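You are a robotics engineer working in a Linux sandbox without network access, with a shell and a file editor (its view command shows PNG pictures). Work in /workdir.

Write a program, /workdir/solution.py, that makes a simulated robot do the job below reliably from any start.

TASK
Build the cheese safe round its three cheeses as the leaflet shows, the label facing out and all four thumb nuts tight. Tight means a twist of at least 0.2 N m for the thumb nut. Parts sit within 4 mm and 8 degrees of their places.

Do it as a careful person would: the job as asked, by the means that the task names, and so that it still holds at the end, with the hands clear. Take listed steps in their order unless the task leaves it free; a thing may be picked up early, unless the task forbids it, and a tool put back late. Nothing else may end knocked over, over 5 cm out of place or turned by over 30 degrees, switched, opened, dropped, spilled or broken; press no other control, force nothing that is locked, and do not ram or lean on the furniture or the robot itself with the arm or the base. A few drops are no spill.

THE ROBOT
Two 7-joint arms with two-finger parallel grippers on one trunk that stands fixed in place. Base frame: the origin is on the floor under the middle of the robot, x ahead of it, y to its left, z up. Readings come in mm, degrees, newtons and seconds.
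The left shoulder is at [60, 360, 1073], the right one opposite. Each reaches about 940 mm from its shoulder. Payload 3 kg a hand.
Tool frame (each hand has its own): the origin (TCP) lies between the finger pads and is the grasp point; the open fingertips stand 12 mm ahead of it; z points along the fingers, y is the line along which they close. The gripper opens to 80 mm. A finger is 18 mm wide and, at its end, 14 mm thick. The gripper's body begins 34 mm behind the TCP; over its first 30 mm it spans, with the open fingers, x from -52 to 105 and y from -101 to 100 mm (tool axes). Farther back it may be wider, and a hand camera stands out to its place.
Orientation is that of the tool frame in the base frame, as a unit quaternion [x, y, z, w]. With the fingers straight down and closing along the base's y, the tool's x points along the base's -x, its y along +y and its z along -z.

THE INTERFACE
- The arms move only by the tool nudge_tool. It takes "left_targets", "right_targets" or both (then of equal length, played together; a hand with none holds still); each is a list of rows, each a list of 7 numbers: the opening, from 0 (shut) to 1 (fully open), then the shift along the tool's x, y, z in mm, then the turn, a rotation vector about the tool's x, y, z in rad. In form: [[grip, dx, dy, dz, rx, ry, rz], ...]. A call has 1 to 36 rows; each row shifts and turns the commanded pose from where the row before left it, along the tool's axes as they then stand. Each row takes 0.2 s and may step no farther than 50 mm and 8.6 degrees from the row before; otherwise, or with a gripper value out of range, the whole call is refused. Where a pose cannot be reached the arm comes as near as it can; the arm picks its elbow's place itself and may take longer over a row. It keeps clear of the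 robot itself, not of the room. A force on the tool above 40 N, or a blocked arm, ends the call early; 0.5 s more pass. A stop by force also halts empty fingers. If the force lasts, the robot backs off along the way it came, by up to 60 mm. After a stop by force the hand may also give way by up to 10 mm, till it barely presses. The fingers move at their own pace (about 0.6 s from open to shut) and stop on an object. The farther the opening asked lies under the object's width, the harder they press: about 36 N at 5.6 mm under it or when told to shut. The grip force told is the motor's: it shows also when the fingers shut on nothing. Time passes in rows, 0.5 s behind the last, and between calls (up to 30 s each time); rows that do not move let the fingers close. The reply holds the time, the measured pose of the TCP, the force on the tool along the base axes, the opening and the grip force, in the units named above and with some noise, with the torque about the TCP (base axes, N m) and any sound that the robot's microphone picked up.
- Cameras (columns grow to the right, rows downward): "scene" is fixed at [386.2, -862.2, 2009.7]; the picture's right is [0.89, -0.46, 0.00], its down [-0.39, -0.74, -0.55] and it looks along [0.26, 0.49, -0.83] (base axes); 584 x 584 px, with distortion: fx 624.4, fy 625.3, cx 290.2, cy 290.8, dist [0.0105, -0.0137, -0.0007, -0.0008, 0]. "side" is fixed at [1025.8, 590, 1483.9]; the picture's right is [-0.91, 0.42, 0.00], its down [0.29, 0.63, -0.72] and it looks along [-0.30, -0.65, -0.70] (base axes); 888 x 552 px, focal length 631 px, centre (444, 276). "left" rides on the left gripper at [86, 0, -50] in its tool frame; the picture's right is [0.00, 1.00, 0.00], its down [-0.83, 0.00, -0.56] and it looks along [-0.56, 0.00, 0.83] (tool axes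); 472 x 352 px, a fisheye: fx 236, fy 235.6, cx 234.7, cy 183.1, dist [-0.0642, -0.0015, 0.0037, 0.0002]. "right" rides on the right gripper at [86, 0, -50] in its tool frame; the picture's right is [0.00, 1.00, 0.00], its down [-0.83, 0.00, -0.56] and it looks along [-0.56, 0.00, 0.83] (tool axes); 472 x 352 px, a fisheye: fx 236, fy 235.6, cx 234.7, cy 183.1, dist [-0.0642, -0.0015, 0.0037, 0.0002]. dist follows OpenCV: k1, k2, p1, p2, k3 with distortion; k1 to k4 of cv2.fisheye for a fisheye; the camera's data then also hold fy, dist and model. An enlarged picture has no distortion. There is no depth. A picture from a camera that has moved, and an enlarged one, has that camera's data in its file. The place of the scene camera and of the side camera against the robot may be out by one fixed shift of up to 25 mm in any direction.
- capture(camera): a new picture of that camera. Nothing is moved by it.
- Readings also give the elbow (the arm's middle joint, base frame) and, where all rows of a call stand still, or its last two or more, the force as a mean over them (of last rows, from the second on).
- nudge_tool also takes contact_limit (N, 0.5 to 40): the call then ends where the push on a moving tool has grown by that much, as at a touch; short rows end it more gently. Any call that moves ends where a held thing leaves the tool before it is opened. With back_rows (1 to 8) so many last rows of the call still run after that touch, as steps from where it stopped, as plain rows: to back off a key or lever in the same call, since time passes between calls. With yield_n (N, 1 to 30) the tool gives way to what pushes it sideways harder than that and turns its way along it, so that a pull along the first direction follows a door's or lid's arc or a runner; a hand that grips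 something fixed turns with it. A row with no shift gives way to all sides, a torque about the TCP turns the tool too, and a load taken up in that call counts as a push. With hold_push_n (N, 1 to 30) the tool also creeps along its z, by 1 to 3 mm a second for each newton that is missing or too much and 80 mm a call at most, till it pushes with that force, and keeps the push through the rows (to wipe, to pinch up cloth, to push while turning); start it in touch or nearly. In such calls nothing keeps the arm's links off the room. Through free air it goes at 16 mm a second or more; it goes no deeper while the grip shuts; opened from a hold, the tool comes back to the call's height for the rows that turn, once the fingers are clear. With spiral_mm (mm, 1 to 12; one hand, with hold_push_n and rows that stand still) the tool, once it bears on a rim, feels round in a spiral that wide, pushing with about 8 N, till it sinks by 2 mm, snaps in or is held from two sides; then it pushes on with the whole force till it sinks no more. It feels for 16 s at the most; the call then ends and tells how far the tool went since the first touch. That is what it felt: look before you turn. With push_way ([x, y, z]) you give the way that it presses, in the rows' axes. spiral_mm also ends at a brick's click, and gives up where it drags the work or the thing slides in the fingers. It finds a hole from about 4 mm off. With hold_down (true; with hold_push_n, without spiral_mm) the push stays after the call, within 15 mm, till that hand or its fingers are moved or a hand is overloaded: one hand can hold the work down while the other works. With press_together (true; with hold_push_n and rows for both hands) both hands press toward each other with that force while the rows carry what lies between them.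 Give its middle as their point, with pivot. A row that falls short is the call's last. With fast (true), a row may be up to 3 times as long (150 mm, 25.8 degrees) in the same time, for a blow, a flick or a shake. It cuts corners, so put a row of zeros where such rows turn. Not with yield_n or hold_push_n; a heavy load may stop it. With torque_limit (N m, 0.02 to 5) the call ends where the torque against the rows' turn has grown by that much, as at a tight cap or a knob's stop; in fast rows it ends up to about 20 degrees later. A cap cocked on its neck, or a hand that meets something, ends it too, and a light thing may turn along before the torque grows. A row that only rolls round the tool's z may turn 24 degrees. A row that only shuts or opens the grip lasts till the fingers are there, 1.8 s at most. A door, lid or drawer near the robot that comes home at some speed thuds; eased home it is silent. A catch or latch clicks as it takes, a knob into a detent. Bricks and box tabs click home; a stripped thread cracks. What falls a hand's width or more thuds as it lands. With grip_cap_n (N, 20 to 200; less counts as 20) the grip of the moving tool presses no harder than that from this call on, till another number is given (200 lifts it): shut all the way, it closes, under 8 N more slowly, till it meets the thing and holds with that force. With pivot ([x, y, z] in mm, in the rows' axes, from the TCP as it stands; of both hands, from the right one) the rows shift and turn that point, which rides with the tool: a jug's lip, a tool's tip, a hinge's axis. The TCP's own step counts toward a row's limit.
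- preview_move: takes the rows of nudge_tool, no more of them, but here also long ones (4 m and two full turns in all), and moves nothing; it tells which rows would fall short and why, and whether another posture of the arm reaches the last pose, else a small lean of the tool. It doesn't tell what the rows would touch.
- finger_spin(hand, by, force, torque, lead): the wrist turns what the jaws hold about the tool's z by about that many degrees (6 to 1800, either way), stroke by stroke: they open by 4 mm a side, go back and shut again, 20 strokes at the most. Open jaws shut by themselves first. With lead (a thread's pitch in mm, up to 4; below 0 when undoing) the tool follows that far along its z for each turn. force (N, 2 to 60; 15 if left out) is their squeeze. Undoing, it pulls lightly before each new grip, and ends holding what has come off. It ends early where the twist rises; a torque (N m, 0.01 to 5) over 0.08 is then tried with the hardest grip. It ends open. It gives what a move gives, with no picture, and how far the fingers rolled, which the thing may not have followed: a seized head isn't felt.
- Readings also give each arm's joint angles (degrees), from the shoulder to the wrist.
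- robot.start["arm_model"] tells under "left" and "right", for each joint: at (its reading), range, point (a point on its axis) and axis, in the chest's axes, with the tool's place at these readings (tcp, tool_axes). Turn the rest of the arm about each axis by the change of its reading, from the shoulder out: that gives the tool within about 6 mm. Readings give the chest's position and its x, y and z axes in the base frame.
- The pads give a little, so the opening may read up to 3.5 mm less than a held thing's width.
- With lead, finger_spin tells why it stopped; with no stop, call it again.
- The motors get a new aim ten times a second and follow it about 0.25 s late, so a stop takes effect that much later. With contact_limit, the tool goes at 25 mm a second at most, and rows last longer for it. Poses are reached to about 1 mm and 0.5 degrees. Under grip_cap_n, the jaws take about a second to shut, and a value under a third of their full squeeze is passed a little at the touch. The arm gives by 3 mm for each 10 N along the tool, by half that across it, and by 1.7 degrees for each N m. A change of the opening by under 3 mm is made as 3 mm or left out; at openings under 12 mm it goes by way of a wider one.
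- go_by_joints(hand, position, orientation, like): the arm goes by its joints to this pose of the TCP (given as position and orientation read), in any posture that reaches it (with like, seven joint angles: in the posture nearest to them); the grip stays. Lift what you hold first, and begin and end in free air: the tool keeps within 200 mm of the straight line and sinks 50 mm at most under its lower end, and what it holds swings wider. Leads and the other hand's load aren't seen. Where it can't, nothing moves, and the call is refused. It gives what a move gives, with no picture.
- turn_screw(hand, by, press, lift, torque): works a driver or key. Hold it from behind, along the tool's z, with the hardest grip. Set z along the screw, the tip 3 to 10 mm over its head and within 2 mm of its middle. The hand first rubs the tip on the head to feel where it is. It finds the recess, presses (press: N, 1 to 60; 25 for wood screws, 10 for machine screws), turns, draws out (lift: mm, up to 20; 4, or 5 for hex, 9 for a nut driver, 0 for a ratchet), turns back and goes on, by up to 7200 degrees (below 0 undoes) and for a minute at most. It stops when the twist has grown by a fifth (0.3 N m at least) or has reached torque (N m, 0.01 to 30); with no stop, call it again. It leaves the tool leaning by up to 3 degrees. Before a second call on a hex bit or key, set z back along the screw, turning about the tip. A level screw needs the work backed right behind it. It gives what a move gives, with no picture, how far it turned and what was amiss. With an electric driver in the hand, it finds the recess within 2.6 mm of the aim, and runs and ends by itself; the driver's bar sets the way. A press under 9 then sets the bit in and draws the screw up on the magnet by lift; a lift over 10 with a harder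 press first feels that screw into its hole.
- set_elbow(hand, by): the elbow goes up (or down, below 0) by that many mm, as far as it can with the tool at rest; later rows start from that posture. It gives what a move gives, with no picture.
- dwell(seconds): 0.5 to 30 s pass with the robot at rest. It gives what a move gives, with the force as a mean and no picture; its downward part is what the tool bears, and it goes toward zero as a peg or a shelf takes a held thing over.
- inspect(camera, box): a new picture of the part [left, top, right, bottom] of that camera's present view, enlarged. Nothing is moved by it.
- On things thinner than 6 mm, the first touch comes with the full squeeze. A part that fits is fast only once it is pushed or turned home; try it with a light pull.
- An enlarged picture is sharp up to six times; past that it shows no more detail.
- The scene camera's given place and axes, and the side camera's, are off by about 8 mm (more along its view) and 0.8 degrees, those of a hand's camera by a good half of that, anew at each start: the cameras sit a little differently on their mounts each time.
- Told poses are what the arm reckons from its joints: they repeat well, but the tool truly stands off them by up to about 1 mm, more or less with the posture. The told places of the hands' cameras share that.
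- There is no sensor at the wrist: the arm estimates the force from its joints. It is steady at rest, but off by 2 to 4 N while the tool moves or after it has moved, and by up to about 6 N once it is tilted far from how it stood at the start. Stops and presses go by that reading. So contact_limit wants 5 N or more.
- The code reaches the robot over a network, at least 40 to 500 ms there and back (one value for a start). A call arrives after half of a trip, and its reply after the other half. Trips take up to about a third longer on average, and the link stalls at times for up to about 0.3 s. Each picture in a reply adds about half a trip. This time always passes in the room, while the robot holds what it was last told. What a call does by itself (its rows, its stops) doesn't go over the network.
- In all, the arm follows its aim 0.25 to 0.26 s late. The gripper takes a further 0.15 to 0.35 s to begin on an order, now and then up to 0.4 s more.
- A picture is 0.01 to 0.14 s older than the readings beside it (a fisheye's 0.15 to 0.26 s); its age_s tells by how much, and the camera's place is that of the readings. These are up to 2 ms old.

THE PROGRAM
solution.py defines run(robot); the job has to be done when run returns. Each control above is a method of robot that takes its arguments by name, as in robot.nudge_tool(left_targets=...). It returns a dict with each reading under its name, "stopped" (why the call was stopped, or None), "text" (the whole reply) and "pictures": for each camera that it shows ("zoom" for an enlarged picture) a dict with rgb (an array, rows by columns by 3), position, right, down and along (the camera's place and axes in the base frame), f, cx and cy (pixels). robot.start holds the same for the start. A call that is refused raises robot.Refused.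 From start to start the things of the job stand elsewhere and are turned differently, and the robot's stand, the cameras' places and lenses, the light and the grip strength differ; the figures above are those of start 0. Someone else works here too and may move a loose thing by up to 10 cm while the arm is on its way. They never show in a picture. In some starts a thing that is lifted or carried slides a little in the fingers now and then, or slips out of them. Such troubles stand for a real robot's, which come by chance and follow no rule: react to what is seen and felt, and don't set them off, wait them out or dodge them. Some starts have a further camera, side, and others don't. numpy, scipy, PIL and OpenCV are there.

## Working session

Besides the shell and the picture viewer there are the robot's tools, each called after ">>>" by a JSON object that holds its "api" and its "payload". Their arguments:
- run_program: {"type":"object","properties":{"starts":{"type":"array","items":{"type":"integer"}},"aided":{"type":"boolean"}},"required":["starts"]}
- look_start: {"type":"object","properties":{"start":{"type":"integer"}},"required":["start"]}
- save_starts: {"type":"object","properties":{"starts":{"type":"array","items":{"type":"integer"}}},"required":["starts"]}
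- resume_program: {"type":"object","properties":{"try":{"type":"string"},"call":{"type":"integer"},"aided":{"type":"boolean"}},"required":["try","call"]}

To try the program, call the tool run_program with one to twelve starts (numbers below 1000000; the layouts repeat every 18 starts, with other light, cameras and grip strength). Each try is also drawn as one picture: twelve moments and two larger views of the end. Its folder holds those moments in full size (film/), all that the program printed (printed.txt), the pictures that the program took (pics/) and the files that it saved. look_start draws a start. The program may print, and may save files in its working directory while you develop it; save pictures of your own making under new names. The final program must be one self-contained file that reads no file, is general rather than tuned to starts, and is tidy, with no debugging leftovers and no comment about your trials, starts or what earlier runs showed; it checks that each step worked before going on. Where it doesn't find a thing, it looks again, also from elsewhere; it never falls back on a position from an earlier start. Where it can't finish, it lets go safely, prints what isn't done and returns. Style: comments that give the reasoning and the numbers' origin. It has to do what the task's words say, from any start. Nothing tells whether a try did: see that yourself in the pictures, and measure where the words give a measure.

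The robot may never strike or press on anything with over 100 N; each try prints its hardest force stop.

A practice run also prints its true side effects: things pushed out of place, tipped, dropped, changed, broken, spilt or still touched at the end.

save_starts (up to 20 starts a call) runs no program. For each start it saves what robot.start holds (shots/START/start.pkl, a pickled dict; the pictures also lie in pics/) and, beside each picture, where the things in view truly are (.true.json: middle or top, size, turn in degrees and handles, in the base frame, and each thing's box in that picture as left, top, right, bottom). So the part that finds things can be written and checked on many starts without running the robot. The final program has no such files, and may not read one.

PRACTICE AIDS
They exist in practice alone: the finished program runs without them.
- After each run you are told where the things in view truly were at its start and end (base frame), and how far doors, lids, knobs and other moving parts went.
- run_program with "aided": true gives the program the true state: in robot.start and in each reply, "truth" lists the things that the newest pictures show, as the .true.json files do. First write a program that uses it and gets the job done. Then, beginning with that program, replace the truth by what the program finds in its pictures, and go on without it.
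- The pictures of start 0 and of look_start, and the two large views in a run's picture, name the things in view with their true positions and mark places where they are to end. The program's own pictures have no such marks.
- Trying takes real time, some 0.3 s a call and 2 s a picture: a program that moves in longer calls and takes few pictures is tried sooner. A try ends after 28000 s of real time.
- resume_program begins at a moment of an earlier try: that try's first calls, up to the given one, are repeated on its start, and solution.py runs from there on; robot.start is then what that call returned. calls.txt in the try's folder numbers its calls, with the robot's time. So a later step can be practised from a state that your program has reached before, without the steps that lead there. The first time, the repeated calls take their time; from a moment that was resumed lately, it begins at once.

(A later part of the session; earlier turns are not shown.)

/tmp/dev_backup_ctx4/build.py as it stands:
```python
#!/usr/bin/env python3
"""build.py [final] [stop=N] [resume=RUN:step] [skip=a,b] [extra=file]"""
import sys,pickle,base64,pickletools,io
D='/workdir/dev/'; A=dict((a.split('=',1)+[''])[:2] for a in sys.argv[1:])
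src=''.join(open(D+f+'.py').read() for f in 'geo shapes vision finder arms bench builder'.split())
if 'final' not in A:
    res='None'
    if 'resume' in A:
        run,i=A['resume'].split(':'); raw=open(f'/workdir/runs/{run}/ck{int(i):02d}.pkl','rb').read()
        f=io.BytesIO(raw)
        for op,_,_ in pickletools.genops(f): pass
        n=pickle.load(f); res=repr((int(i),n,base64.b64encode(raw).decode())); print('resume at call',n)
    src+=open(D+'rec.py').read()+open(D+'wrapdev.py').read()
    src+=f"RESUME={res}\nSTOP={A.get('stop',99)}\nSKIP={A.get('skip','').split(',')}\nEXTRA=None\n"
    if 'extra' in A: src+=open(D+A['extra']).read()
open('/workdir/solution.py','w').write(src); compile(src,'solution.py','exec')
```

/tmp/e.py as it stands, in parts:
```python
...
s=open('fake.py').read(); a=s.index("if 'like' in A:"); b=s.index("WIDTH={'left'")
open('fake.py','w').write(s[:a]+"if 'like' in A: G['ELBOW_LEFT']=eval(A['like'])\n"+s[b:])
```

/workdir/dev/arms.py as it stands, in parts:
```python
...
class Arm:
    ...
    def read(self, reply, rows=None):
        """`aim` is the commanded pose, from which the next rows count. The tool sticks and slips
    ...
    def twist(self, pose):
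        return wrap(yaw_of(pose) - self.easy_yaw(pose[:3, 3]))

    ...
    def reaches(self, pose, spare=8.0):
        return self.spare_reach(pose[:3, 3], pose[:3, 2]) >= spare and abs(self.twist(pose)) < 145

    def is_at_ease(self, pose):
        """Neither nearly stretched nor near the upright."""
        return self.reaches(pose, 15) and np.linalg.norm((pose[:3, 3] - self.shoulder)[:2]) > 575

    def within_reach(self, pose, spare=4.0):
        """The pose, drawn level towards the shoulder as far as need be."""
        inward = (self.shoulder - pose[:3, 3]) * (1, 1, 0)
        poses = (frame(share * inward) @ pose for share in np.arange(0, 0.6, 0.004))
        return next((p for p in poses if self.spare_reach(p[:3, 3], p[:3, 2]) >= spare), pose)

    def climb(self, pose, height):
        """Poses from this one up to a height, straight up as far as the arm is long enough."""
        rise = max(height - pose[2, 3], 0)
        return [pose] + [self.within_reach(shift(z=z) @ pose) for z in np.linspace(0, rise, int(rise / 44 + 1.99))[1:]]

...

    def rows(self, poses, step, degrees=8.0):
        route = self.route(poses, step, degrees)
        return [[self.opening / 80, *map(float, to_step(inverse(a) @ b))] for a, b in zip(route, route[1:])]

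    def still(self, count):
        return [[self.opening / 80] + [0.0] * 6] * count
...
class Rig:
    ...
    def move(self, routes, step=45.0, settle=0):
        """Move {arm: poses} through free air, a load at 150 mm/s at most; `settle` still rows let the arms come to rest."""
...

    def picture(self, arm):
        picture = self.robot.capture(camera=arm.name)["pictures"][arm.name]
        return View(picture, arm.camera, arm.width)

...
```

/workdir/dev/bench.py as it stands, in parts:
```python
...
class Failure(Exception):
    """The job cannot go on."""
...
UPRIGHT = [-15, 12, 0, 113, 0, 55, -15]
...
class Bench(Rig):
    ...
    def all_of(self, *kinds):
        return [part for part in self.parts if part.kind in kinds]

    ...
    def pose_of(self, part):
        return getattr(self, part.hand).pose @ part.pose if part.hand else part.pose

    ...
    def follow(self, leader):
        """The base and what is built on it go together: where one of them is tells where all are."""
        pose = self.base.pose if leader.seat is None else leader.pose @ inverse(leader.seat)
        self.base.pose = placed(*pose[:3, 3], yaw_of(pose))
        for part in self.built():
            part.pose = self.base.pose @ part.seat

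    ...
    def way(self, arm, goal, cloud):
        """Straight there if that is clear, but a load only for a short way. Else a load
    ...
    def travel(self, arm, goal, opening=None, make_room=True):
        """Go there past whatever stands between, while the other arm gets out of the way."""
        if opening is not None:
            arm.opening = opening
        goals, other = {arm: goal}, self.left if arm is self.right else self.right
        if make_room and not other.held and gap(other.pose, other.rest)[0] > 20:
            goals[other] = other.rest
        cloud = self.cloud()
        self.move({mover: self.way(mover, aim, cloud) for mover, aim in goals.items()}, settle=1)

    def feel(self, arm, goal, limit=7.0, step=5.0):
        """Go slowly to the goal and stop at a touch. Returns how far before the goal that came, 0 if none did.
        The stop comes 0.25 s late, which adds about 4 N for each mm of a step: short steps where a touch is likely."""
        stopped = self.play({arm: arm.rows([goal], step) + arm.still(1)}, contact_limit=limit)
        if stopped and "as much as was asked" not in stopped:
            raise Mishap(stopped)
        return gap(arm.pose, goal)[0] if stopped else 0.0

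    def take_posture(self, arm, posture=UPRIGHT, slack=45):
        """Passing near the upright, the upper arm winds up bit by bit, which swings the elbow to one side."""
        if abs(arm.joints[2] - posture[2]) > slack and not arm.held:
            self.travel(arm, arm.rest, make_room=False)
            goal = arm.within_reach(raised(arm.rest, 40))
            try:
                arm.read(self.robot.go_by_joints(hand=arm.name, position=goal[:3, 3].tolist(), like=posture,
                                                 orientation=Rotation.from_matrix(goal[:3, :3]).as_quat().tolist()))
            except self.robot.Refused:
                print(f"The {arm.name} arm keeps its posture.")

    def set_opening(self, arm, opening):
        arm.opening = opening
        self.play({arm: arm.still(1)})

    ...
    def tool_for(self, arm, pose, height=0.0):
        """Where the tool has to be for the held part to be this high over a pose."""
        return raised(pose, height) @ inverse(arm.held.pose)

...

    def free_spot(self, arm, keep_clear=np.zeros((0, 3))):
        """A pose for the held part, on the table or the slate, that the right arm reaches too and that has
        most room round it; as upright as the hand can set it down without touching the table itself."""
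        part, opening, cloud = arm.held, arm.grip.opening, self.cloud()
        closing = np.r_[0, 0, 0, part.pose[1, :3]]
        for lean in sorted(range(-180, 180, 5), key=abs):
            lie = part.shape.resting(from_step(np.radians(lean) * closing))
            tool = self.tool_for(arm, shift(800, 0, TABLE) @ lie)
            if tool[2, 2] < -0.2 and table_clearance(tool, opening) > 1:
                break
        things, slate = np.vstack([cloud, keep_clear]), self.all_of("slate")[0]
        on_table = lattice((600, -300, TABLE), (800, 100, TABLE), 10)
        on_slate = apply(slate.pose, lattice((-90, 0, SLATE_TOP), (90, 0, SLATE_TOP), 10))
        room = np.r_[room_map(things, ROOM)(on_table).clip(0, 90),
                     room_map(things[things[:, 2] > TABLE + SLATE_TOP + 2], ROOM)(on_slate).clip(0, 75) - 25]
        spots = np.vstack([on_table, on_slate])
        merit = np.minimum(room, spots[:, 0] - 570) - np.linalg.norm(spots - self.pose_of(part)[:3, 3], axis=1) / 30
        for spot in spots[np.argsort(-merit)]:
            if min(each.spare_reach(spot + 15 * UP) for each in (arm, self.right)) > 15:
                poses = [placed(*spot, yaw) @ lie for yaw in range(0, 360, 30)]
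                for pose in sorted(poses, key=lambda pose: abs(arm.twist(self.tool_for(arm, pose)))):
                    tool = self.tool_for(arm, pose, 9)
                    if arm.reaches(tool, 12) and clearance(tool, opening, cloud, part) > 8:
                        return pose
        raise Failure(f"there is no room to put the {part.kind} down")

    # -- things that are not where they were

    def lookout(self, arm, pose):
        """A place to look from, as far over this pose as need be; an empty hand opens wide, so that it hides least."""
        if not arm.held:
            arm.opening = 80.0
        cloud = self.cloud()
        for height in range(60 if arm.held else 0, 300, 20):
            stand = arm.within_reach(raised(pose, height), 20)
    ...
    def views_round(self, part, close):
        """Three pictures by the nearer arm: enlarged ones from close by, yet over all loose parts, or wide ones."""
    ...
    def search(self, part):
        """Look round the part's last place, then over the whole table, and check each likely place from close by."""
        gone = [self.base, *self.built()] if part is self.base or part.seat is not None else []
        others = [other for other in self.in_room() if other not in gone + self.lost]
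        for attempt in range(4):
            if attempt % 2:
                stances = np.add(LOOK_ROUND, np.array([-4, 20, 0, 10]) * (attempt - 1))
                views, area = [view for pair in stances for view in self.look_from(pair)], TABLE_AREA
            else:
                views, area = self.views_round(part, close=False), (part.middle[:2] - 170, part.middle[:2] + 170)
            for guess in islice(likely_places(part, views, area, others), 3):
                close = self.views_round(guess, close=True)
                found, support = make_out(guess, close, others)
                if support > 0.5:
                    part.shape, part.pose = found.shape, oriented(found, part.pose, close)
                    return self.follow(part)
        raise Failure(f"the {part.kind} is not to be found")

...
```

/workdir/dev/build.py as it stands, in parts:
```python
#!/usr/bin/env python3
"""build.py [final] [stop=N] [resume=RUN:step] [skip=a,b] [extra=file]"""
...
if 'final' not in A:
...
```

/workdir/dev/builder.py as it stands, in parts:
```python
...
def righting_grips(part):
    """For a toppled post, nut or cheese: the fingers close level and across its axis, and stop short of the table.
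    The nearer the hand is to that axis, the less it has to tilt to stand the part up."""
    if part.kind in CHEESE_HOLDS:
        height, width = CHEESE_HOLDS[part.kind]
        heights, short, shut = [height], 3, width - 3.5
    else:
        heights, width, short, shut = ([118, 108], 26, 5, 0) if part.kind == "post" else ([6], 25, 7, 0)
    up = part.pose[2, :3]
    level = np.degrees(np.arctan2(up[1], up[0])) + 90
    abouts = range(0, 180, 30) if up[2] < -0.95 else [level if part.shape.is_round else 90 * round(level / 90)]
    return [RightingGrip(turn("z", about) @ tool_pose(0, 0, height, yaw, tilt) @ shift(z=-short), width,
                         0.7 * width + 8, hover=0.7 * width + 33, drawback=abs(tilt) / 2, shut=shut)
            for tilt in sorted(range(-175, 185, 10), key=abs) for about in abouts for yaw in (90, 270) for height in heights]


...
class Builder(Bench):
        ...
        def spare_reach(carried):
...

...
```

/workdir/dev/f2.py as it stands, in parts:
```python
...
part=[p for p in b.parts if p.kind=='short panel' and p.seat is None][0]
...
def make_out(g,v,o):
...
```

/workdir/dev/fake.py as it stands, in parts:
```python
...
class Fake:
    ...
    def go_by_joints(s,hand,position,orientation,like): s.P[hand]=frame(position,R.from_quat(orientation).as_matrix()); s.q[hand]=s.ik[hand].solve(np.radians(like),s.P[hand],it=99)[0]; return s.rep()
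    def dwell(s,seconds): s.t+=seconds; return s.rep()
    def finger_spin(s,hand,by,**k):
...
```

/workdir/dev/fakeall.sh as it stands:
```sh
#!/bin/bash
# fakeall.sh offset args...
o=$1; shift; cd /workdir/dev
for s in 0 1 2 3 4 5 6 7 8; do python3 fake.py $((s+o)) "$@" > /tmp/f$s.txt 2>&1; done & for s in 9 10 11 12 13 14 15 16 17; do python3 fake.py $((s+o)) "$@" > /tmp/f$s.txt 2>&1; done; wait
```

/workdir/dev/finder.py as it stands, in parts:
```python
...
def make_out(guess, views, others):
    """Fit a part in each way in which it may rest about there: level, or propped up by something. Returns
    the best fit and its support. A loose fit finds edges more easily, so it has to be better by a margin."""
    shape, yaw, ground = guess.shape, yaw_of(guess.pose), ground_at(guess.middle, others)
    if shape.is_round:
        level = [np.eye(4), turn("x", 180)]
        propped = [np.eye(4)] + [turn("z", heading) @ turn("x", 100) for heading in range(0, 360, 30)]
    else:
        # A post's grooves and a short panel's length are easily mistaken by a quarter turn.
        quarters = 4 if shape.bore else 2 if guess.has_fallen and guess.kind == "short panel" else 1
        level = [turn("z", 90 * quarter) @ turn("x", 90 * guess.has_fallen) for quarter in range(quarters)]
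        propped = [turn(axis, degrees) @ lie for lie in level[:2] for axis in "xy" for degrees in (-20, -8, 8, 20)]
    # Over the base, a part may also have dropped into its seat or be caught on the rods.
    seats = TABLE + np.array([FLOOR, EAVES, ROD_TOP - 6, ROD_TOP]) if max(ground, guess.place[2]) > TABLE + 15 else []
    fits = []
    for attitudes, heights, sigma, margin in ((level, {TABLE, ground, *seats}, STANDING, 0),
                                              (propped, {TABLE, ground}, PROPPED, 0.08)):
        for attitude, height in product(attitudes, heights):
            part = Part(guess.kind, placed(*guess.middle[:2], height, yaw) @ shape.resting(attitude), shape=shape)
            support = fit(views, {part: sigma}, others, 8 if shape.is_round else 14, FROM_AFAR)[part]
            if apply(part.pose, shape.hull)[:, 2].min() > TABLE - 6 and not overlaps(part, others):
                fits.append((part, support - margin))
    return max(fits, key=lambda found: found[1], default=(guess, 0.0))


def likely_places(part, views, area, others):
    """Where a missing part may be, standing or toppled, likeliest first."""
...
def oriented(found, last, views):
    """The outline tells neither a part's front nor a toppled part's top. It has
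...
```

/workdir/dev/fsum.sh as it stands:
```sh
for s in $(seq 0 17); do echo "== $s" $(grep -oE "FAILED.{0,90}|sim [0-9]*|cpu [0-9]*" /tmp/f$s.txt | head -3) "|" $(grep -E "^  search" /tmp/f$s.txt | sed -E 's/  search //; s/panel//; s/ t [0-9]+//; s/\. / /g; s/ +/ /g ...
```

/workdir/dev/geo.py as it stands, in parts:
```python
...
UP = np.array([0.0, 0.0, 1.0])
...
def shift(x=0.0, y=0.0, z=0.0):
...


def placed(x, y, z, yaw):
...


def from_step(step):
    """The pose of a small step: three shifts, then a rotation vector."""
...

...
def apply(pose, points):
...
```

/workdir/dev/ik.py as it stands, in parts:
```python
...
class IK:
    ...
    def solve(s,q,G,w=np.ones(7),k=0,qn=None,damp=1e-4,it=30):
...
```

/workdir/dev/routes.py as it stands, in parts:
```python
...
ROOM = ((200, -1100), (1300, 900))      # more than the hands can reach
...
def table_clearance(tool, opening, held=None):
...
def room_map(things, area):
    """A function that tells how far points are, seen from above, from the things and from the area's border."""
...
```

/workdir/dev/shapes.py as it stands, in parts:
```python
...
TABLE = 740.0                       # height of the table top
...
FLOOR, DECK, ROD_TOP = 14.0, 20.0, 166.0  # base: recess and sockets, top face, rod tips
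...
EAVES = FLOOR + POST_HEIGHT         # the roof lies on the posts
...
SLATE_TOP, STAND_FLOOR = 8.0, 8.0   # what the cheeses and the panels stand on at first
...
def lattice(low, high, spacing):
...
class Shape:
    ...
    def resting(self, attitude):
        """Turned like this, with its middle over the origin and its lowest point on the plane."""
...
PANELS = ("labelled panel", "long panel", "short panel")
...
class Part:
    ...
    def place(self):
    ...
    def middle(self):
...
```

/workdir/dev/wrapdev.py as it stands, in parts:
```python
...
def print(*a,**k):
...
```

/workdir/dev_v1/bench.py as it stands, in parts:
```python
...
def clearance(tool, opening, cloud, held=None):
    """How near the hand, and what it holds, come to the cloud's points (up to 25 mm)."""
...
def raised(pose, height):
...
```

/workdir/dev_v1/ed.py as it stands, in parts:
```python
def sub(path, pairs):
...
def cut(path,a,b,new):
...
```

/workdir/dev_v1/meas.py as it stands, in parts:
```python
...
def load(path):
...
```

View /tmp/a.png

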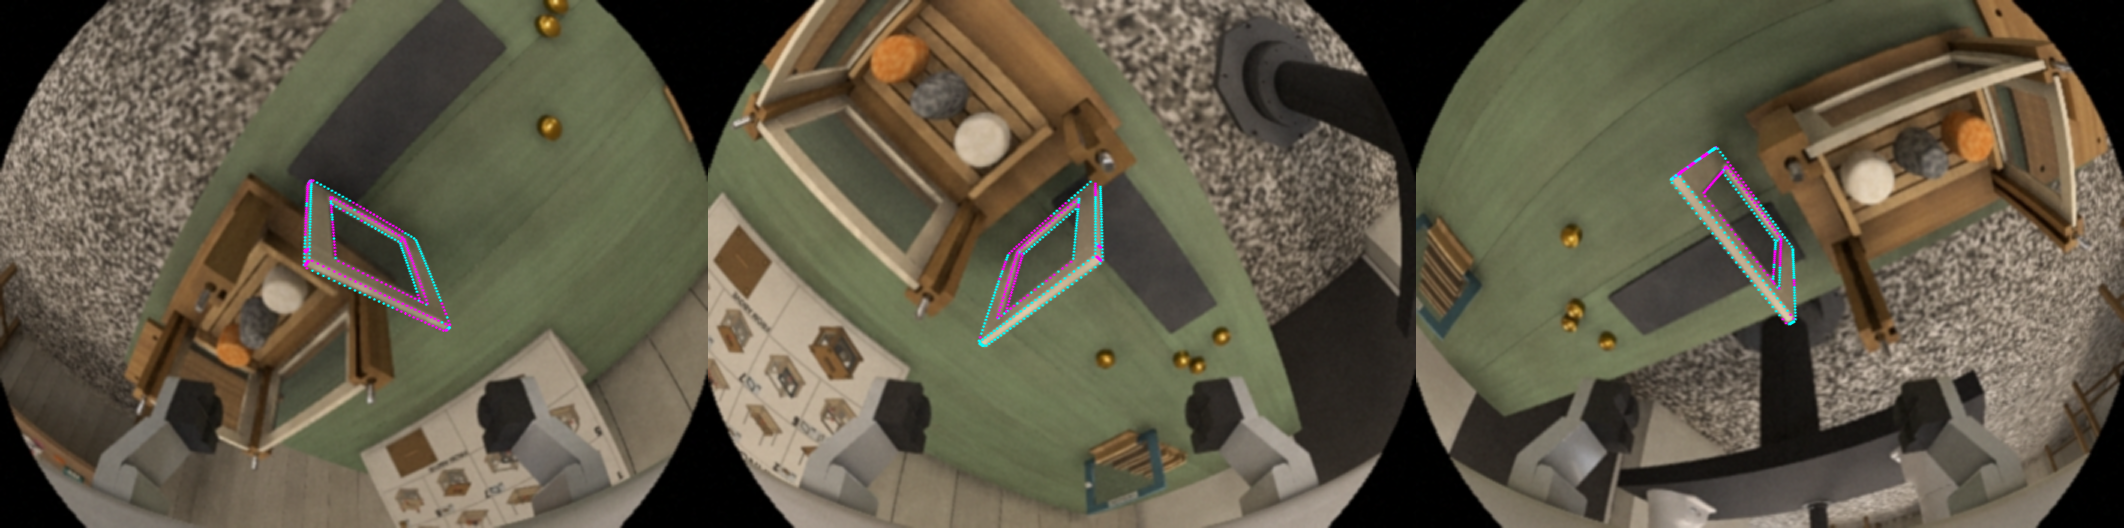

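```bash
cd /workdir/dev; grep -rn "preview" ../runs/*/calls.txt | head -5; grep -ln "preview" *.py; python3 - <<'E'
import pickle,glob
for d in sorted(glob.glob('/workdir/runs/*/record.pkl')):
    try:
        f=open(d,'rb'); k=0
        if 'preview' not in open(d.replace('record.pkl','calls.txt')).read(): continue
        while k<3:
            n,kw,r=pickle.load(f)
            if n=='preview_move': print(d,{a:b for a,b in r.items() if a!='pictures'}); k+=1
    except Exception as e: pass
E
grep -rh "fall short" ../runs/*/printed.txt | head -5
```

```text
../runs/003_start0/calls.txt:16:16 14.6 s preview_move
e1.py
{'stopped': None, 'text': 'right hand would fall short: row 1 (row 1: the arm is stretched; short by 88.0 mm and 0.0 degrees; no clear posture reaches the last pose from here)', 'right hand would fall short': 'row 1 (row 1: the arm is stretched; short by 88.0 mm and 0.0 degrees; no clear posture reaches the last pose from here)', 'pictures': {}}
```

```bash
cd /workdir/dev; python3 - <<'E'
exec(open('ed.py').read())
sub('arms.py',[("""    def rows(self, poses, step, degrees=8.0):
        route = self.route(poses, step, degrees)
        return [[""","""    def rows(self, poses, step, degrees=8.0):
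        return self.rows_along(self.route(poses, step, degrees))

    def rows_along(self, route):
        return [["""),
("""    def picture(self, arm):""","""    def can_follow(self, arm, poses):
        route = arm.route(poses, 45, 8)
        route = [route[i] for i in np.linspace(0, len(route) - 1, min(len(route), 36)).astype(int)]
        reply = self.robot.preview_move(**{arm.name + "_targets": arm.rows_along(route)})
        return arm.name + " hand would fall short" not in reply

    def go_by_joints(self, arm, goal, posture):
        try:
            arm.read(self.robot.go_by_joints(hand=arm.name, position=goal[:3, 3].tolist(), like=posture,
                                             orientation=Rotation.from_matrix(goal[:3, :3]).as_quat().tolist()))
        except self.robot.Refused:
            print(f"The {arm.name} arm keeps its posture.")

    def picture(self, arm):""")])
cut('bench.py',"        self.move({mover: self.way(mover, aim, cloud) for mover, aim in goals.items()}, settle=1)","    def feel(",'''        self.move({mover: self.checked_way(mover, aim, cloud) for mover, aim in goals.items()}, settle=1)

    def checked_way(self, arm, goal, cloud):
        """With a tilted hand, a way can run the wrist into its ends. Then the arm changes over by its joints,
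        so high that its load may sink by 50 mm and still clear the rods."""
        poses = self.way(arm, goal, cloud)
        if max(arm.aim[2, 2], goal[2, 2]) < -np.cos(np.radians(15)) or self.can_follow(arm, poses):
            return poses
        for height in (1110, 1030):
            if self.can_follow(arm, arm.climb(arm.aim, height)):
                self.move({arm: arm.climb(arm.aim, height)})
                self.go_by_joints(arm, arm.climb(goal, 1110)[-1], UPRIGHT)
                break
        return self.way(arm, goal, cloud)

''')
cut('bench.py',"    def take_posture(","    def set_opening(",'''    def take_posture(self, arm, posture=UPRIGHT, slack=45):
        """Passing near the upright, the upper arm winds up bit by bit, which swings the elbow to one side."""
        has_flipped = arm.joints[5] < 0
        if (abs(arm.joints[2] - posture[2]) > slack or has_flipped) and not arm.held:
            self.travel(arm, arm.rest, make_room=False)
            self.go_by_joints(arm, arm.within_reach(raised(arm.rest, 40)), posture)

''')
sub('finder.py',[("""    seats = TABLE + np.array([FLOOR, EAVES, ROD_TOP - 6, ROD_TOP]) if max(ground, guess.place[2]) > TABLE + 15 else []
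""","""    seats = TABLE + np.array([FLOOR, EAVES, ROD_TOP - 6, ROD_TOP]) if max(ground, guess.place[2]) > TABLE + 15 else []
    if guess.kind in PANELS and not guess.has_fallen:   # it can't stand on anything high
        ground, seats = min(ground, TABLE + DECK), []
""")])
sub('bench.py',[("""            for guess in islice(likely_places(part, views, area, others), 3):
                close = self.views_round(guess, close=True)
                found, support = make_out(guess, close, others)
                if support > 0.5:
                    part.shape, part.pose = found.shape, oriented(found, part.pose, close)
                    return self.follow(part)
""","""            best, most = None, 0.5
            for guess in islice(likely_places(part, views, area, others), 3):
                close = self.views_round(guess, close=True)
                found, support = make_out(guess, close, others)
                if support > most:
                    best, most = (found.shape, oriented(found, part.pose, close)), support
                if support > 0.62:      # chance alone gives up to 0.5
                    break
            if best:
                part.shape, part.pose = best
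                return self.follow(part)
""")])
sub('fake.py',[("    def dwell(","""    def preview_move(s,left_targets=None,right_targets=None):
        h='left' if left_targets else 'right'; P,q=s.P[h],s.q[h]; rows=left_targets or right_targets; assert 1<=len(rows)<=36
        for r in rows:
            for k in range(3):
                q,e=s.ik[h].solve(q,P@from_step(np.array(r[1:])*(k+1)/3))
            P=P@from_step(np.array(r[1:]))
            if e>2e-3: print('  !! preview short',h); return {h+' hand would fall short':'x','pictures':{}}
        return {'pictures':{}}
    def dwell(""")])
E
grep -h "make_out" ../runs/016*/log.txt | cut -c1-120; python3 f2.py 2>&1 | head -12
```

```text
[77 113]   make_out wide goat cheese sup 0.96 middle [ 701.2  -275.72  754.86] yaw 3 tilt 0 up [0. 0. 1.]
[83 124]   make_out close goat cheese sup 1.00 middle [ 701.1  -275.85  755.28] yaw 5 tilt 0 up [0. 0. 1.]
[99 151]   make_out wide goat cheese sup 0.99 middle [ 698.88 -264.11  754.72] yaw -4 tilt 180 up [ 0. -0. -1.]
[105 162]   make_out close goat cheese sup 0.99 middle [ 699.43 -263.84  755.32] yaw 2 tilt 0 up [-0.  0.  1.]
[154 232]   make_out wide washed cheese sup 0.95 middle [ 701.9  -246.59  757.84] yaw 8 tilt 0 up [0. 0. 1.]
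[160 244]   make_out close washed cheese sup 1.00 middle [ 702.24 -246.44  757.93] yaw 1 tilt 180 up [ 0. -0. -1.]
[178 276]   make_out wide washed cheese sup 0.90 middle [ 762.   -233.57  760.38] yaw 29 tilt 81 up [-0.    0.99  0.16]
[184 287]   make_out close washed cheese sup 0.86 middle [ 761.8  -233.39  761.49] yaw 29 tilt 83 up [0.03 0.99 0.12]
[202 320]   make_out wide washed cheese sup 0.96 middle [ 767.47 -220.65  757.61] yaw -11 tilt 0 up [0. 0. 1.]
[208 332]   make_out close washed cheese sup 1.00 middle [ 767.33 -220.28  758.  ] yaw -14 tilt 0 up [-0. -0.  1.]
[272 419]   make_out wide post sup 0.83 middle [741.81 -66.71 804.5 ] yaw 78 tilt 0 up [ 0. -0.  1.]
[278 434]   make_out close post sup 0.96 middle [741.93 -67.07 804.92] yaw 78 tilt 0 up [ 0. -0.  1.]
[323 513]   make_out wide post sup 0.71 middle [660.42  99.1  804.61] yaw 28 tilt 0 up [ 0. -0.  1.]
[329 526]   make_out close post sup 0.98 middle [660.66  99.04 804.94] yaw 30 tilt 0 up [ 0. -0.  1.]
[378 621]   make_out wide post sup 0.72 middle [ 739.48 -192.98  804.48] yaw 43 tilt 0 up [ 0. -0.  1.]
[384 638]   make_out close post sup 0.96 middle [ 739.01 -192.98  805.03] yaw 42 tilt 0 up [-0.  0.  1.]
[446 761]   make_out wide post sup 0.78 middle [651.74 118.07 804.44] yaw -151 tilt 0 up [ 0. -0.  1.]
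[452 777]   make_out close post sup 0.99 middle [651.9  118.05 804.82] yaw -151 tilt 0 up [-0.  0.  1.]
[525 922]   make_out wide short panel sup 0.83 middle [701.6  148.24 743.6 ] yaw 1 tilt 90 up [ 0.  1. -0.]
[531 938]   make_out close short panel sup 0.68 middle [702.12 148.3  743.63] yaw 1 tilt 90 up [0. 1. 0.]
[554 985]   make_out wide short panel sup 0.81 middle [701.64 148.47 743.67] yaw 1 tilt 90 up [0. 1. 0.]
[560 998]   make_out close short panel sup 0.69 middle [702.26 148.   743.66] yaw 1 tilt 90 up [0. 1. 0.]
[571 1026]   make_out wide short panel sup 0.79 middle [623.31 135.85 743.55] yaw 169 tilt 90 up [-0.  1. -0.]
[577 1041]   make_out close short panel sup 0.66 middle [623.79 135.77 743.57] yaw 169 tilt 90 up [-0.  1.  0.]
[588 1066]   make_out wide short panel sup 0.79 middle [598.75 135.11 743.6 ] yaw 162 tilt 90 up [-0.  1. -0.]
[594 1081]   make_out close short panel sup 0.61 middle [598.71 134.64 743.35] yaw 162 tilt 90 up [-0.  1.  0.]
[656 1198]   make_out wide short panel sup 0.42 middle [ 761.84 -421.71  801.87] yaw 90 tilt 0 up [-0.  0.  1.]
[662 1213]   make_out close short panel sup 0.59 middle [ 744.88 -427.73  821.87] yaw 90 tilt 0 up [-0. -0.  1.]
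[43 66]   make_out wide rack sup 0.74 middle [ 598.71 -449.61  754.19] yaw 99 tilt 0 up [-0. -0.  1.]
[49 78]   make_out close rack sup 0.93 middle [ 598.9  -449.3   754.13] yaw 99 tilt 0 up [-0. -0.  1.]
[65 105]   make_out wide rack sup 0.75 middle [ 679.03 -391.89  754.35] yaw 87 tilt 0 up [-0. -0.  1.]
[71 117]   make_out close rack sup 0.91 middle [ 679.92 -391.8   754.26] yaw 88 tilt 0 up [-0.  0.  1.]
[261 430]   make_out wide post sup 0.71 middle [ 799.98 -232.98  804.42] yaw -95 tilt 0 up [-0. -0.  1.]
[267 445]   make_out close post sup 0.94 middle [ 800.12 -232.46  804.91] yaw -96 tilt 0 up [ 0. -0.  1.]
[516 914]   make_out wide nut sup 0.95 middle [644.44  -4.35 748.83] yaw -11 tilt 0 up [-0.  0.  1.]
[522 926]   make_out close nut sup 0.94 middle [644.93  -4.15 749.36] yaw -14 tilt 0 up [0. 0. 1.]
[76 110]   make_out wide goat cheese sup 0.92 middle [ 710.63 -196.99  755.06] yaw -0 tilt 0 up [-0.  0.  1.]
[82 121]   make_out close goat cheese sup 0.96 middle [ 711.14 -197.29  755.41] yaw -2 tilt 0 up [0. 0. 1.]
[652, 654, 656]
  mo [ 745.53 -425.56  817.5 ] False -> [ 745.53 -425.56  817.5 ] [88.6  0. ] 0.00 3.3s
  mo [ 705.53 -293.56  801.5 ] False -> [ 703.75 -294.32  807.49] [7.49 9.24] 0.32 1.9s
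  mo [ 761.53 -413.56  881.5 ] False -> [ 761.53 -413.56  881.5 ] [88.6  0. ] 0.00 3.4s
  mo [ 761.53 -437.56  801.5 ] False -> [ 761.53 -437.56  801.5 ] [88.6  0. ] 0.00 3.2s
  mo [ 677.53 -299.56  886.4 ] False -> [ 698.12 -294.84  808.36] [-173.68    6.64] 0.56 1.8s
  mo [ 691.53 -423.56  881.5 ] False -> [ 689.41 -439.34  839.94] [86.31 21.14] 0.19 3.8s
  mo [ 833.53 -459.56  817.5 ] False -> [ 847.09 -476.96  801.52] [91.3   0.02] 0.22 1.5s
  mo [ 717.53 -327.56  881.5 ] False -> [ 717.53 -327.56  881.5 ] [7.38 0.  ] 0.00 1.7s
  mo [ 835.53 -447.56  881.5 ] False -> [ 835.99 -447.05  808.52] [3.22 7.27] 0.14 1.6s
  mo [ 745.53 -367.56  817.5 ] False -> [ 745.53 -367.56  817.5 ] [88.6  0. ] 0.00 3.6s
  mo [ 651.53 -443.56  881.5 ] False -> [ 662.11 -443.38  818.29] [90.25 29.52] 0.27 3.5s
```

```bash
cd /workdir/dev; python3 build.py; time ./fakeall.sh 0 clear; bash fsum.sh | cut -c1-200
```

```text
== 0 sim 1052 cpu 11 |
== 1 sim 1060 cpu 13 |
== 2 sim 1057 cpu 12 |
== 3 sim 1043 cpu 11 |
== 4 sim 1015 cpu 10 |
== 5 sim 1073 cpu 11 |
== 6 sim 1075 cpu 12 |
== 7 sim 1043 cpu 12 |
== 8 sim 1056 cpu 12 |
== 9 sim 1046 cpu 12 |
== 10 sim 1053 cpu 11 |
== 11 sim 1031 cpu 11 |
== 12 sim 1101 cpu 12 |
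== 13 sim 1063 cpu 11 |
== 14 sim 1034 cpu 13 |
== 15 sim 1033 cpu 12 |
== 16 sim 1042 cpu 12 |
== 17 sim 1055 cpu 12 |
real	1m55.977s
user	3m43.841s
sys	0m3.495s
```

```bash
cd /workdir/dev; time ./fakeall.sh 18 drop=post,nut,cheese p=0.015; bash fsum.sh 3 3| cut -c1-330
```

```text
== 0 FAILED post 3 Failure('no post can be taken where it is') sim 377 cpu 6 | washed cheese [ 749 -273 762.] yaw 165 tilt 90;washed cheese [ 780 -250 758.] yaw 0 tilt 0;post [ 785 -241 753.] yaw 133 tilt 90;
!! preview short right
!! joints right miss [4, 19, 14, 108, -107, 49, 119] [772, -241, 1083, 150, -75, 0] post
== 1 FAILED post 3 Failure('no post can be taken where it is') sim 270 cpu 4 | post [825 34 753.] yaw -3 tilt 90;post [686 242 753.] yaw 79 tilt 90;
== 2 sim 1318 cpu 22 | goat cheese [ 730 -134 755.] yaw -167 tilt 180;goat cheese [ 750 -130 755.] yaw -120 tilt 180;goat cheese [ 750 -130 762.] yaw 60 tilt 90;
!! preview short right
!! joints right miss [23, 82, -3, 20, -12, 98, -38] [764, -136, 823, 240, 25, 0] 
!! reach/twist right [ 764. -136.  823.  240.   25.   -0.] -2.6798622860609385
== 3 FAILED goat cheese Failure('no goat cheese can be taken where it is') sim 150 cpu 3 | goat cheese [ 776 -223 755.] yaw -10 tilt 180;goat cheese [ 706 -209 762.] yaw 35 tilt 90;goat cheese [ 760 -170 755.] yaw 0 tilt 0;
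== 4 FAILED nut 4 Failure('no nut can be taken where it is') sim 1697 cpu 62 | post [ 770 -174 753.] yaw 166 tilt 90;post [ 790 -110 753.] yaw -60 tilt 90;post [790 -80 805.] yaw 0 tilt 0;
!! joints right wrist [23, 40, -8, 106, 23, 3, -15] [768, -197, 856, 190, -32, 0] post
!! joints right wrist [67, 78, -60, 99, 49, 5, 34] [796, -238, 856, 150, -55, 0] post
!! joints right wrist [67, 78, -60, 99, 49, 5, 34] [796, -238, 854, 150, -55, 0] post
== 5 FAILED nut 1 Failure('it went wrong ten times') sim 1776 cpu 16 | nut [592 9 752.] yaw -107 tilt 90;nut [ 773 -193 749.] yaw -155 tilt 180;nut [ 770 -190 752.] yaw 60 tilt 90;
!! reach/twist right [ 792. -200.  808.  180.   15.    0.] -57.33167516506444
: no nut came to hand.
: no nut came to hand.
== 6 FAILED nut 4 Failure('no nut can be taken where it is') sim 1642 cpu 14 | post [ 740 -214 753.] yaw 178 tilt 90;post [ 750 -240 805.] yaw 0 tilt 0;nut [ 778 -187 749.] yaw 164 tilt 180;
!! reach/twist right [ 748. -148.  867.  241.   30.    0.] -1.3290771892400244
!! reach/twist right [ 747. -142.  849.  248.   34.    0.] 5.0252432844725945
!! reach/twist right [ 746. -135.  830.  255.   37.    0.] 11.380737782166932
== 7 FAILED post 4 Failure('no post can be taken where it is') sim 402 cpu 6 | post [633 100 753.] yaw -174 tilt 90;post [ 831 -533 753.] yaw 133 tilt 90;post [ 898 -689 753.] yaw -127 tilt 90;
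!! joints right wrist [-7, 30, 14, 117, 4, 5, -19] [741, -282, 900, 199, -30, 0] post
!! joints right wrist [50, 50, -37, 112, 32, -12, 16] [761, -247, 867, 164, -48, 0] post
!! joints right wrist [66, 77, -60, 99, 47, 5, 35] [796, -238, 856, 150, -55, 0] post
== 8 sim 1201 cpu 12 | washed cheese [ 705 -276 758.] yaw -2 tilt 180;washed cheese [ 723 -252 758.] yaw 125 tilt 180;washed cheese [ 770 -250 762.] yaw -60 tilt 90;
!! preview short right
!! joints right miss [14, 72, -6, 39, -5, 102, -18] [738, -258, 815, 208, 35, 0] 
!! reach/twist right [ 738. -258.  815.  208.   35.   -0.] -25.038018354132475
== 9 FAILED goat cheese Failure('no goat cheese can be taken where it is') sim 109 cpu 2 | goat cheese [ 728 -203 762.] yaw -142 tilt 90;goat cheese [ 770 -210 755.] yaw 0 tilt 0;goat cheese [ 780 -320 762.] yaw 69 tilt 90;
== 10 FAILED nut 4 Failure('no nut can be taken where it is') sim 1030 cpu 10 | post [ 791 -163 753.] yaw -28 tilt 90;post [ 752 -165 753.] yaw -56 tilt 90;post [ 780 -200 805.] yaw 0 tilt 0;
!! preview short right
!! preview short right
!! joints right miss [55, 38, -46, 115, 13, -33, 19] [783, -200, 1083, 180, -75, 0] post
== 11 FAILED nut 4 Failure('no nut can be taken where it is') sim 1091 cpu 11 | post [756 -21 753.] yaw -148 tilt 90;post [790 -80 753.] yaw 60 tilt 90;post [ 760 -140 753.] yaw 60 tilt 90;
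!! joints right wrist [-34, 89, 74, 93, 25, 1, -114] [795, -71, 867, 240, -75, 0] post
!! joints right wrist [-33, 91, 74, 92, 24, 2, -115] [795, -71, 852, 240, -75, 0] post
!! joints right wrist [-33, 91, 74, 91, 24, 2, -116] [795, -71, 850, 240, -75, 0] post
== 12 FAILED post 4 Failure('no post can be taken where it is') sim 410 cpu 6 | post [ 756 -231 753.] yaw 8 tilt 90;post [ 735 -210 753.] yaw -103 tilt 90;post [ 750 -200 805.] yaw 0 tilt 0;
!! preview short right
!! joints right miss [61, 34, -49, 123, 14, -33, 17] [745, -200, 1083, 180, -75, 0] post
!! joints right miss [74, 99, -74, 116, 5, -33, 90] [745, -200, 854, 180, -75, 0] post
== 13 FAILED post 3 Failure('no post can be taken where it is') sim 465 cpu 11 | post [ 697 -137 753.] yaw 5 tilt 90;post [ 750 -100 805.] yaw 0 tilt 0;post [ 721 -226 753.] yaw 138 tilt 90;
!! joints right wrist [7, 41, 11, 105, -18, 0, 5] [752, -103, 866, 207, -35, 0] post
!! joints right wrist [-38, 74, 59, 103, -43, 3, -37] [748, -104, 866, 240, -55, 0] post
!! joints right wrist [-38, 74, 59, 103, -43, 3, -37] [748, -104, 864, 240, -55, 0] post
== 14 FAILED post 3 Failure('no post can be taken where it is') sim 487 cpu 8 | goat cheese [ 789 -321 762.] yaw 108 tilt 90;goat cheese [ 770 -260 762.] yaw -60 tilt 90;goat cheese [ 770 -250 755.] yaw 0 tilt 0;
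!! preview short right
!! preview short right
!! preview short right
== 15 FAILED nut 4 Failure('no nut can be taken where it is') sim 1115 cpu 19 | goat cheese [ 708 -271 762.] yaw 158 tilt 90;goat cheese [ 750 -220 755.] yaw 0 tilt 0;post [ 779 -240 753.] yaw -72 tilt 90;
!! preview short right
!! reach/twist right [ 724. -221.  845.  248.   55.   -0.] 10.890250974398498
!! joints right miss [29, 89, -24, 20, -15, 111, -50] [729, -220, 801, 248, 55, 0] 
== 16 FAILED washed cheese Failure('no washed cheese can be taken where it is') sim 183 cpu 3 | washed cheese [ 713 -206 758.] yaw 109 tilt 180;washed cheese [ 750 -210 762.] yaw -60 tilt 90;washed cheese [ 750 -190 758.] yaw 0 tilt 0;
!! preview short right
!! joints right miss [37, 79, -22, 39, -20, 100, -50] [724, -152, 798, 259, 55, 0] 
!! reach/twist right [ 724. -152.  798.  259.   55.    0.] 16.492673237851477
== 17 FAILED post 3 Failure('no post can be taken where it is') sim 494 cpu 10 | goat cheese [ 771 -270 755.] yaw -12 tilt 180;goat cheese [ 770 -250 755.] yaw 120 tilt 180;goat cheese [ 770 -250 762.] yaw -60 tilt 90;
!! preview short right
!! joints right wrist [13, 45, 14, 102, -26, -1, 9] [718, -6, 856, 216, -36, 0] post
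!! joints right wrist [-29, 73, 55, 99, -50, -1, -25] [738, -44, 856, 240, -55, 0] post
real	2m34.494s
user	3m59.283s
sys	0m2.623s
```

```bash
cd /workdir/dev; for s in 0 1 3 7 9 12 13 14 16 17 10 11 15; do echo "== $s"; grep -E "search|FAILED" /tmp/f$s.txt | sed 's/  search //' | tail -7 | cut -c1-70 | tr '\n' ';'; echo; done; tail -2 /tmp/f2.txt /tmp/f8.txt
```

```text
== 0
washed cheese [ 780. -250.  758.] yaw 0 tilt 0 t 137;post [ 785. -241.  753.] yaw 133 tilt 90 t 239;post [ 770. -240.  805.] yaw 0 tilt 0 t 261;post [ 877. -204.  753.] yaw 176 tilt 90 t 278;post [683. 191. 753.] yaw 82 tilt 90 t 291;post [725. 186. 753.] yaw -109 tilt 90 t 369;FAILED post 3 Failure('no post can be taken where it is');
== 1
post [825.  34. 753.] yaw -3 tilt 90 t 144;post [686. 242. 753.] yaw 79 tilt 90 t 265;FAILED post 3 Failure('no post can be taken where it is');
== 3
goat cheese [ 776. -223.  755.] yaw -10 tilt 180 t 91;goat cheese [ 706. -209.  762.] yaw 35 tilt 90 t 103;goat cheese [ 760. -170.  755.] yaw 0 tilt 0 t 121;goat cheese [ 876. -357.  755.] yaw 34 tilt 180 t 145;FAILED goat cheese Failure('no goat cheese can be taken where it is');
== 7
post [ 831. -533.  753.] yaw 133 tilt 90 t 159;post [ 898. -689.  753.] yaw -127 tilt 90 t 200;post [ 800. -240.  805.] yaw 0 tilt 0 t 226;post [701.  48. 753.] yaw -178 tilt 90 t 280;post [780. -80. 805.] yaw 0 tilt 0 t 303;post [770. -40. 805.] yaw 0 tilt 0 t 362;FAILED post 4 Failure('no post can be taken where it is');
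== 9
goat cheese [ 728. -203.  762.] yaw -142 tilt 90 t 75;goat cheese [ 770. -210.  755.] yaw 0 tilt 0 t 93;goat cheese [ 780. -320.  762.] yaw 69 tilt 90 t 105;FAILED goat cheese Failure('no goat cheese can be taken where it is');
== 12
post [ 756. -231.  753.] yaw 8 tilt 90 t 246;post [ 735. -210.  753.] yaw -103 tilt 90 t 266;post [ 750. -200.  805.] yaw 0 tilt 0 t 289;post [669. 130. 753.] yaw 15 tilt 90 t 348;FAILED post 4 Failure('no post can be taken where it is');
== 13
post [780. -70. 805.] yaw 0 tilt 0 t 328;post [ 786. -255.  753.] yaw 154 tilt 90 t 400;post [ 763. -232.  753.] yaw 76 tilt 90 t 412;post [ 770. -209.  753.] yaw 156 tilt 90 t 425;post [809.  -8. 753.] yaw 35 tilt 90 t 444;post [674. 179. 753.] yaw 108 tilt 90 t 458;FAILED post 3 Failure('no post can be taken where it is');
== 14
goat cheese [ 770. -250.  755.] yaw 0 tilt 0 t 179;post [ 849. -287.  753.] yaw 172 tilt 90 t 276;post [ 912. -224.  753.] yaw -162 tilt 90 t 291;post [ 774. -200.  753.] yaw -56 tilt 90 t 372;post [ 770. -240.  805.] yaw 0 tilt 0 t 395;post [ 839. -509.  753.] yaw -71 tilt 90 t 482;FAILED post 3 Failure('no post can be taken where it is');
== 16
washed cheese [ 713. -206.  758.] yaw 109 tilt 180 t 119;washed cheese [ 750. -210.  762.] yaw -60 tilt 90 t 140;washed cheese [ 750. -190.  758.] yaw 0 tilt 0 t 164;washed cheese [ 707. -281.  762.] yaw -128 tilt 90 t 179;FAILED washed cheese Failure('no washed cheese can be taken where it i;
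== 17
post [740. -40. 805.] yaw 0 tilt 0 t 308;post [710.   3. 753.] yaw 132 tilt 90 t 365;post [760. -40. 805.] yaw 0 tilt 0 t 385;post [ 788. -297.  753.] yaw 70 tilt 90 t 399;post [ 780. -303.  753.] yaw 77 tilt 90 t 420;post [ 770. -250.  805.] yaw 0 tilt 0 t 445;FAILED post 3 Failure('no post can be taken where it is');
== 10
post [ 791. -163.  753.] yaw -28 tilt 90 t 233;post [ 752. -165.  753.] yaw -56 tilt 90 t 245;post [ 780. -200.  805.] yaw 0 tilt 0 t 265;nut [ 764. -173.  752.] yaw -6 tilt 90 t 760;nut [ 780. -160.  749.] yaw 0 tilt 0 t 777;nut [ 708. -235.  752.] yaw -19 tilt 90 t 788;FAILED nut 4 Failure('no nut can be taken where it is');
== 11
post [ 760. -140.  753.] yaw 60 tilt 90 t 224;post [ 721. -170.  753.] yaw -179 tilt 90 t 242;post [ 750. -110.  805.] yaw 0 tilt 0 t 262;post [ 751. -244.  753.] yaw -172 tilt 90 t 275;post [ 800. -230.  805.] yaw 0 tilt 0 t 294;nut [ 731. -298.  752.] yaw 7 tilt 90 t 959;FAILED nut 4 Failure('no nut can be taken where it is');
== 15
post [ 750. -130.  805.] yaw 0 tilt 0 t 249;post [ 808. -205.  753.] yaw -109 tilt 90 t 264;post [ 750. -180.  753.] yaw 30 tilt 90 t 283;post [ 757. -199.  753.] yaw 123 tilt 90 t 297;post [ 800. -160.  805.] yaw 0 tilt 0 t 316;nut [ 796. -493.  749.] yaw 94 tilt 180 t 785;FAILED nut 4 Failure('no nut can be taken where it is');tail: option used in invalid context -- 2
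```

```bash
cd /workdir/dev; python3 - <<'E'
exec(open('ed.py').read())
cut('bench.py',"    def free_spot(","    # -- things that are not where they were",'''    def best_lie(self, arm):
        """How the held part can be set down without the hand touching the table: so nearly upright
        that it settles that way, or else on its side. It turns about the line on which the fingers close."""
        shape, closing = arm.held.shape, np.r_[0, 0, 0, arm.held.pose[1, :3]]
        steady = int(np.degrees(np.arctan2(0.7 * shape.high[1], shape.middle[2])))
        for lean in sorted([*range(-steady, steady + 1), -90, 90, 180], key=abs):
            lie = shape.resting(from_step(np.radians(lean) * closing))
            tool = self.tool_for(arm, shift(800, 0, TABLE) @ lie)
            if tool[2, 2] < -0.2 and table_clearance(tool, arm.grip.opening) > 1:
                break
        return lie

    def free_spots(self, arm, keep_clear):
        """Poses for the held part, on the table or the slate, that the right arm reaches too; the roomiest first."""
        part, lie, cloud = arm.held, self.best_lie(arm), self.cloud()
        things, slate = np.vstack([cloud, keep_clear]), self.all_of("slate")[0]
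        on_table = lattice((600, -300, TABLE), (800, 100, TABLE), 10)
        on_slate = apply(slate.pose, lattice((-90, 0, SLATE_TOP), (90, 0, SLATE_TOP), 10))
        room = np.r_[room_map(things, ROOM)(on_table).clip(0, 90),
                     room_map(things[things[:, 2] > TABLE + SLATE_TOP + 2], ROOM)(on_slate).clip(0, 75) - 25]
        spots = np.vstack([on_table, on_slate])
        merit = np.minimum(room, spots[:, 0] - 570) - np.linalg.norm(spots - self.pose_of(part)[:3, 3], axis=1) / 30
        for spot in spots[np.argsort(-merit)]:
            if min(each.spare_reach(spot + 15 * UP) for each in (arm, self.right)) > 15:
                poses = [placed(*spot, yaw) @ lie for yaw in range(0, 360, 30)]
                for pose in sorted(poses, key=lambda pose: arm.strain(self.tool_for(arm, pose))):
                    tool = self.tool_for(arm, pose, 9)
                    if arm.reaches(tool, 12) and arm.reaches(tool @ shift(z=-arm.grip.hover)) \\
                            and clearance(tool, arm.grip.opening, cloud, part) > 8:
                        yield pose

    def free_spot(self, arm, keep_clear=np.zeros((0, 3))):
        spots = list(islice(self.free_spots(arm, keep_clear), 12))
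        if not spots:
            raise Failure(f"there is no room to put the {arm.held.kind} down")
        return next((spot for spot in spots if self.can_follow(arm, [self.tool_for(arm, spot)])), spots[0])

''')
sub('arms.py',[("""    def is_at_ease(""",'''    def strain(self, pose):
        """The wrist's twist; and fingers that point away from the shoulder come in line with the forearm."""
        outward = (pose[:3, 3] - self.shoulder)[:2]
        return abs(self.twist(pose)) + 500 * max(pose[:2, 2] @ outward / np.linalg.norm(outward) - 0.2, 0)

    def is_at_ease(''')])
sub('builder.py',[("""        heights, width, short, shut = ([118, 108], 26, 5, 0) if part.kind == "post" else ([6], 25, 7, 0)
""","""        heights, width, short, shut = ([118, 108, 65, 15], 26, 5, 0) if part.kind == "post" else ([6], 25, 7, 0)
"""),
("hover=0.7 * width + 33, drawback=abs(tilt) / 2, shut=shut)","hover=0.7 * width + 33, shut=shut,\n                         drawback=abs(tilt) / 2 + (heights[0] - height) / 3)"),
])
E
python3 build.py; ./fakeall.sh 18 drop=post p=0.015; for s in $(seq 0 17); do echo "== $s" $(grep -c "!!" /tmp/f$s.txt) $(grep -c "preview" /tmp/f$s.txt) $(grep -c "search" /tmp/f$s.txt) $(grep -E "search|FAILED" /tmp/f$s.txt | sed 's/  search //' | tail -3 | cut -c1-70 | tr '\n' ';'); done; tail -n2 /tmp/f2.txt
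```

```text
== 0 1 0 10 post [ 805. -168. 753.] yaw 79 tilt 90 t 368;post [ 800. -180. 805.] yaw 0 tilt 0 t 390;post [720. -40. 805.] yaw 0 tilt 0 t 448;
== 1 0 0 5 post [ 799. -210. 753.] yaw 50 tilt 90 t 336;post [ 800. -230. 805.] yaw 0 tilt 0 t 357;FAILED post 4 Failure('no post can be taken where it is');
== 2 1 0 11 post [ 800. -110. 805.] yaw 0 tilt 0 t 465;post [ 813. -385. 753.] yaw 163 tilt 90 t 486;FAILED post 4 Failure('no post can be taken where it is');
== 3 3 0 11 post [ 760. -120. 805.] yaw 0 tilt 0 t 429;post [ 685. -537. 753.] yaw 77 tilt 90 t 448;FAILED post 3 Failure('no post can be taken where it is');
== 4 0 0 0
== 5 0 0 0
== 6 0 0 0
== 7 2 1 11 post [ 770. -130. 753.] yaw 60 tilt 90 t 412;post [ 760. -210. 753.] yaw 60 tilt 90 t 427;post [ 760. -240. 805.] yaw 0 tilt 0 t 446;
== 8 1 0 6 post [760. -80. 753.] yaw 60 tilt 90 t 242;post [ 760. -140. 753.] yaw 60 tilt 90 t 257;post [ 760. -200. 805.] yaw 0 tilt 0 t 275;
== 9 17 15 10 post [770. -70. 805.] yaw 0 tilt 0 t 319;post [691. 373. 753.] yaw -84 tilt 90 t 426;post [720. -60. 805.] yaw 0 tilt 0 t 452;
== 10 0 0 0
== 11 0 0 1 post [ 840. -314. 753.] yaw 108 tilt 90 t 240;FAILED post 4 Failure('no post can be taken where it is');
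== 12 0 0 4 post [591. 111. 753.] yaw -172 tilt 90 t 347;post [750. -70. 753.] yaw -90 tilt 90 t 368;post [750. -70. 805.] yaw 0 tilt 0 t 387;
== 13 1 0 7 post [608. -49. 753.] yaw 75 tilt 90 t 355;post [ 750. -100. 805.] yaw 0 tilt 0 t 380;FAILED post 4 Failure('no post can be taken where it is');
== 14 5 0 6 post [ 800. -260. 805.] yaw 0 tilt 0 t 190;post [727. -85. 753.] yaw 80 tilt 90 t 348;post [ 790. -100. 805.] yaw 0 tilt 0 t 368;
== 15 6 2 17 post [ 767. -214. 753.] yaw 123 tilt 90 t 444;post [ 800. -180. 753.] yaw -120 tilt 90 t 462;post [ 800. -120. 805.] yaw 0 tilt 0 t 480;
== 16 6 4 8 post [698. 140. 753.] yaw 168 tilt 90 t 367;post [691. 157. 753.] yaw -95 tilt 90 t 381;post [780. -60. 805.] yaw 0 tilt 0 t 403;
== 17 3 0 15 post [ 800. -130. 805.] yaw 0 tilt 0 t 509;post [ 812. -253. 753.] yaw -105 tilt 90 t 521;post [ 800. -250. 805.] yaw 0 tilt 0 t 542;

[326 486] 
```

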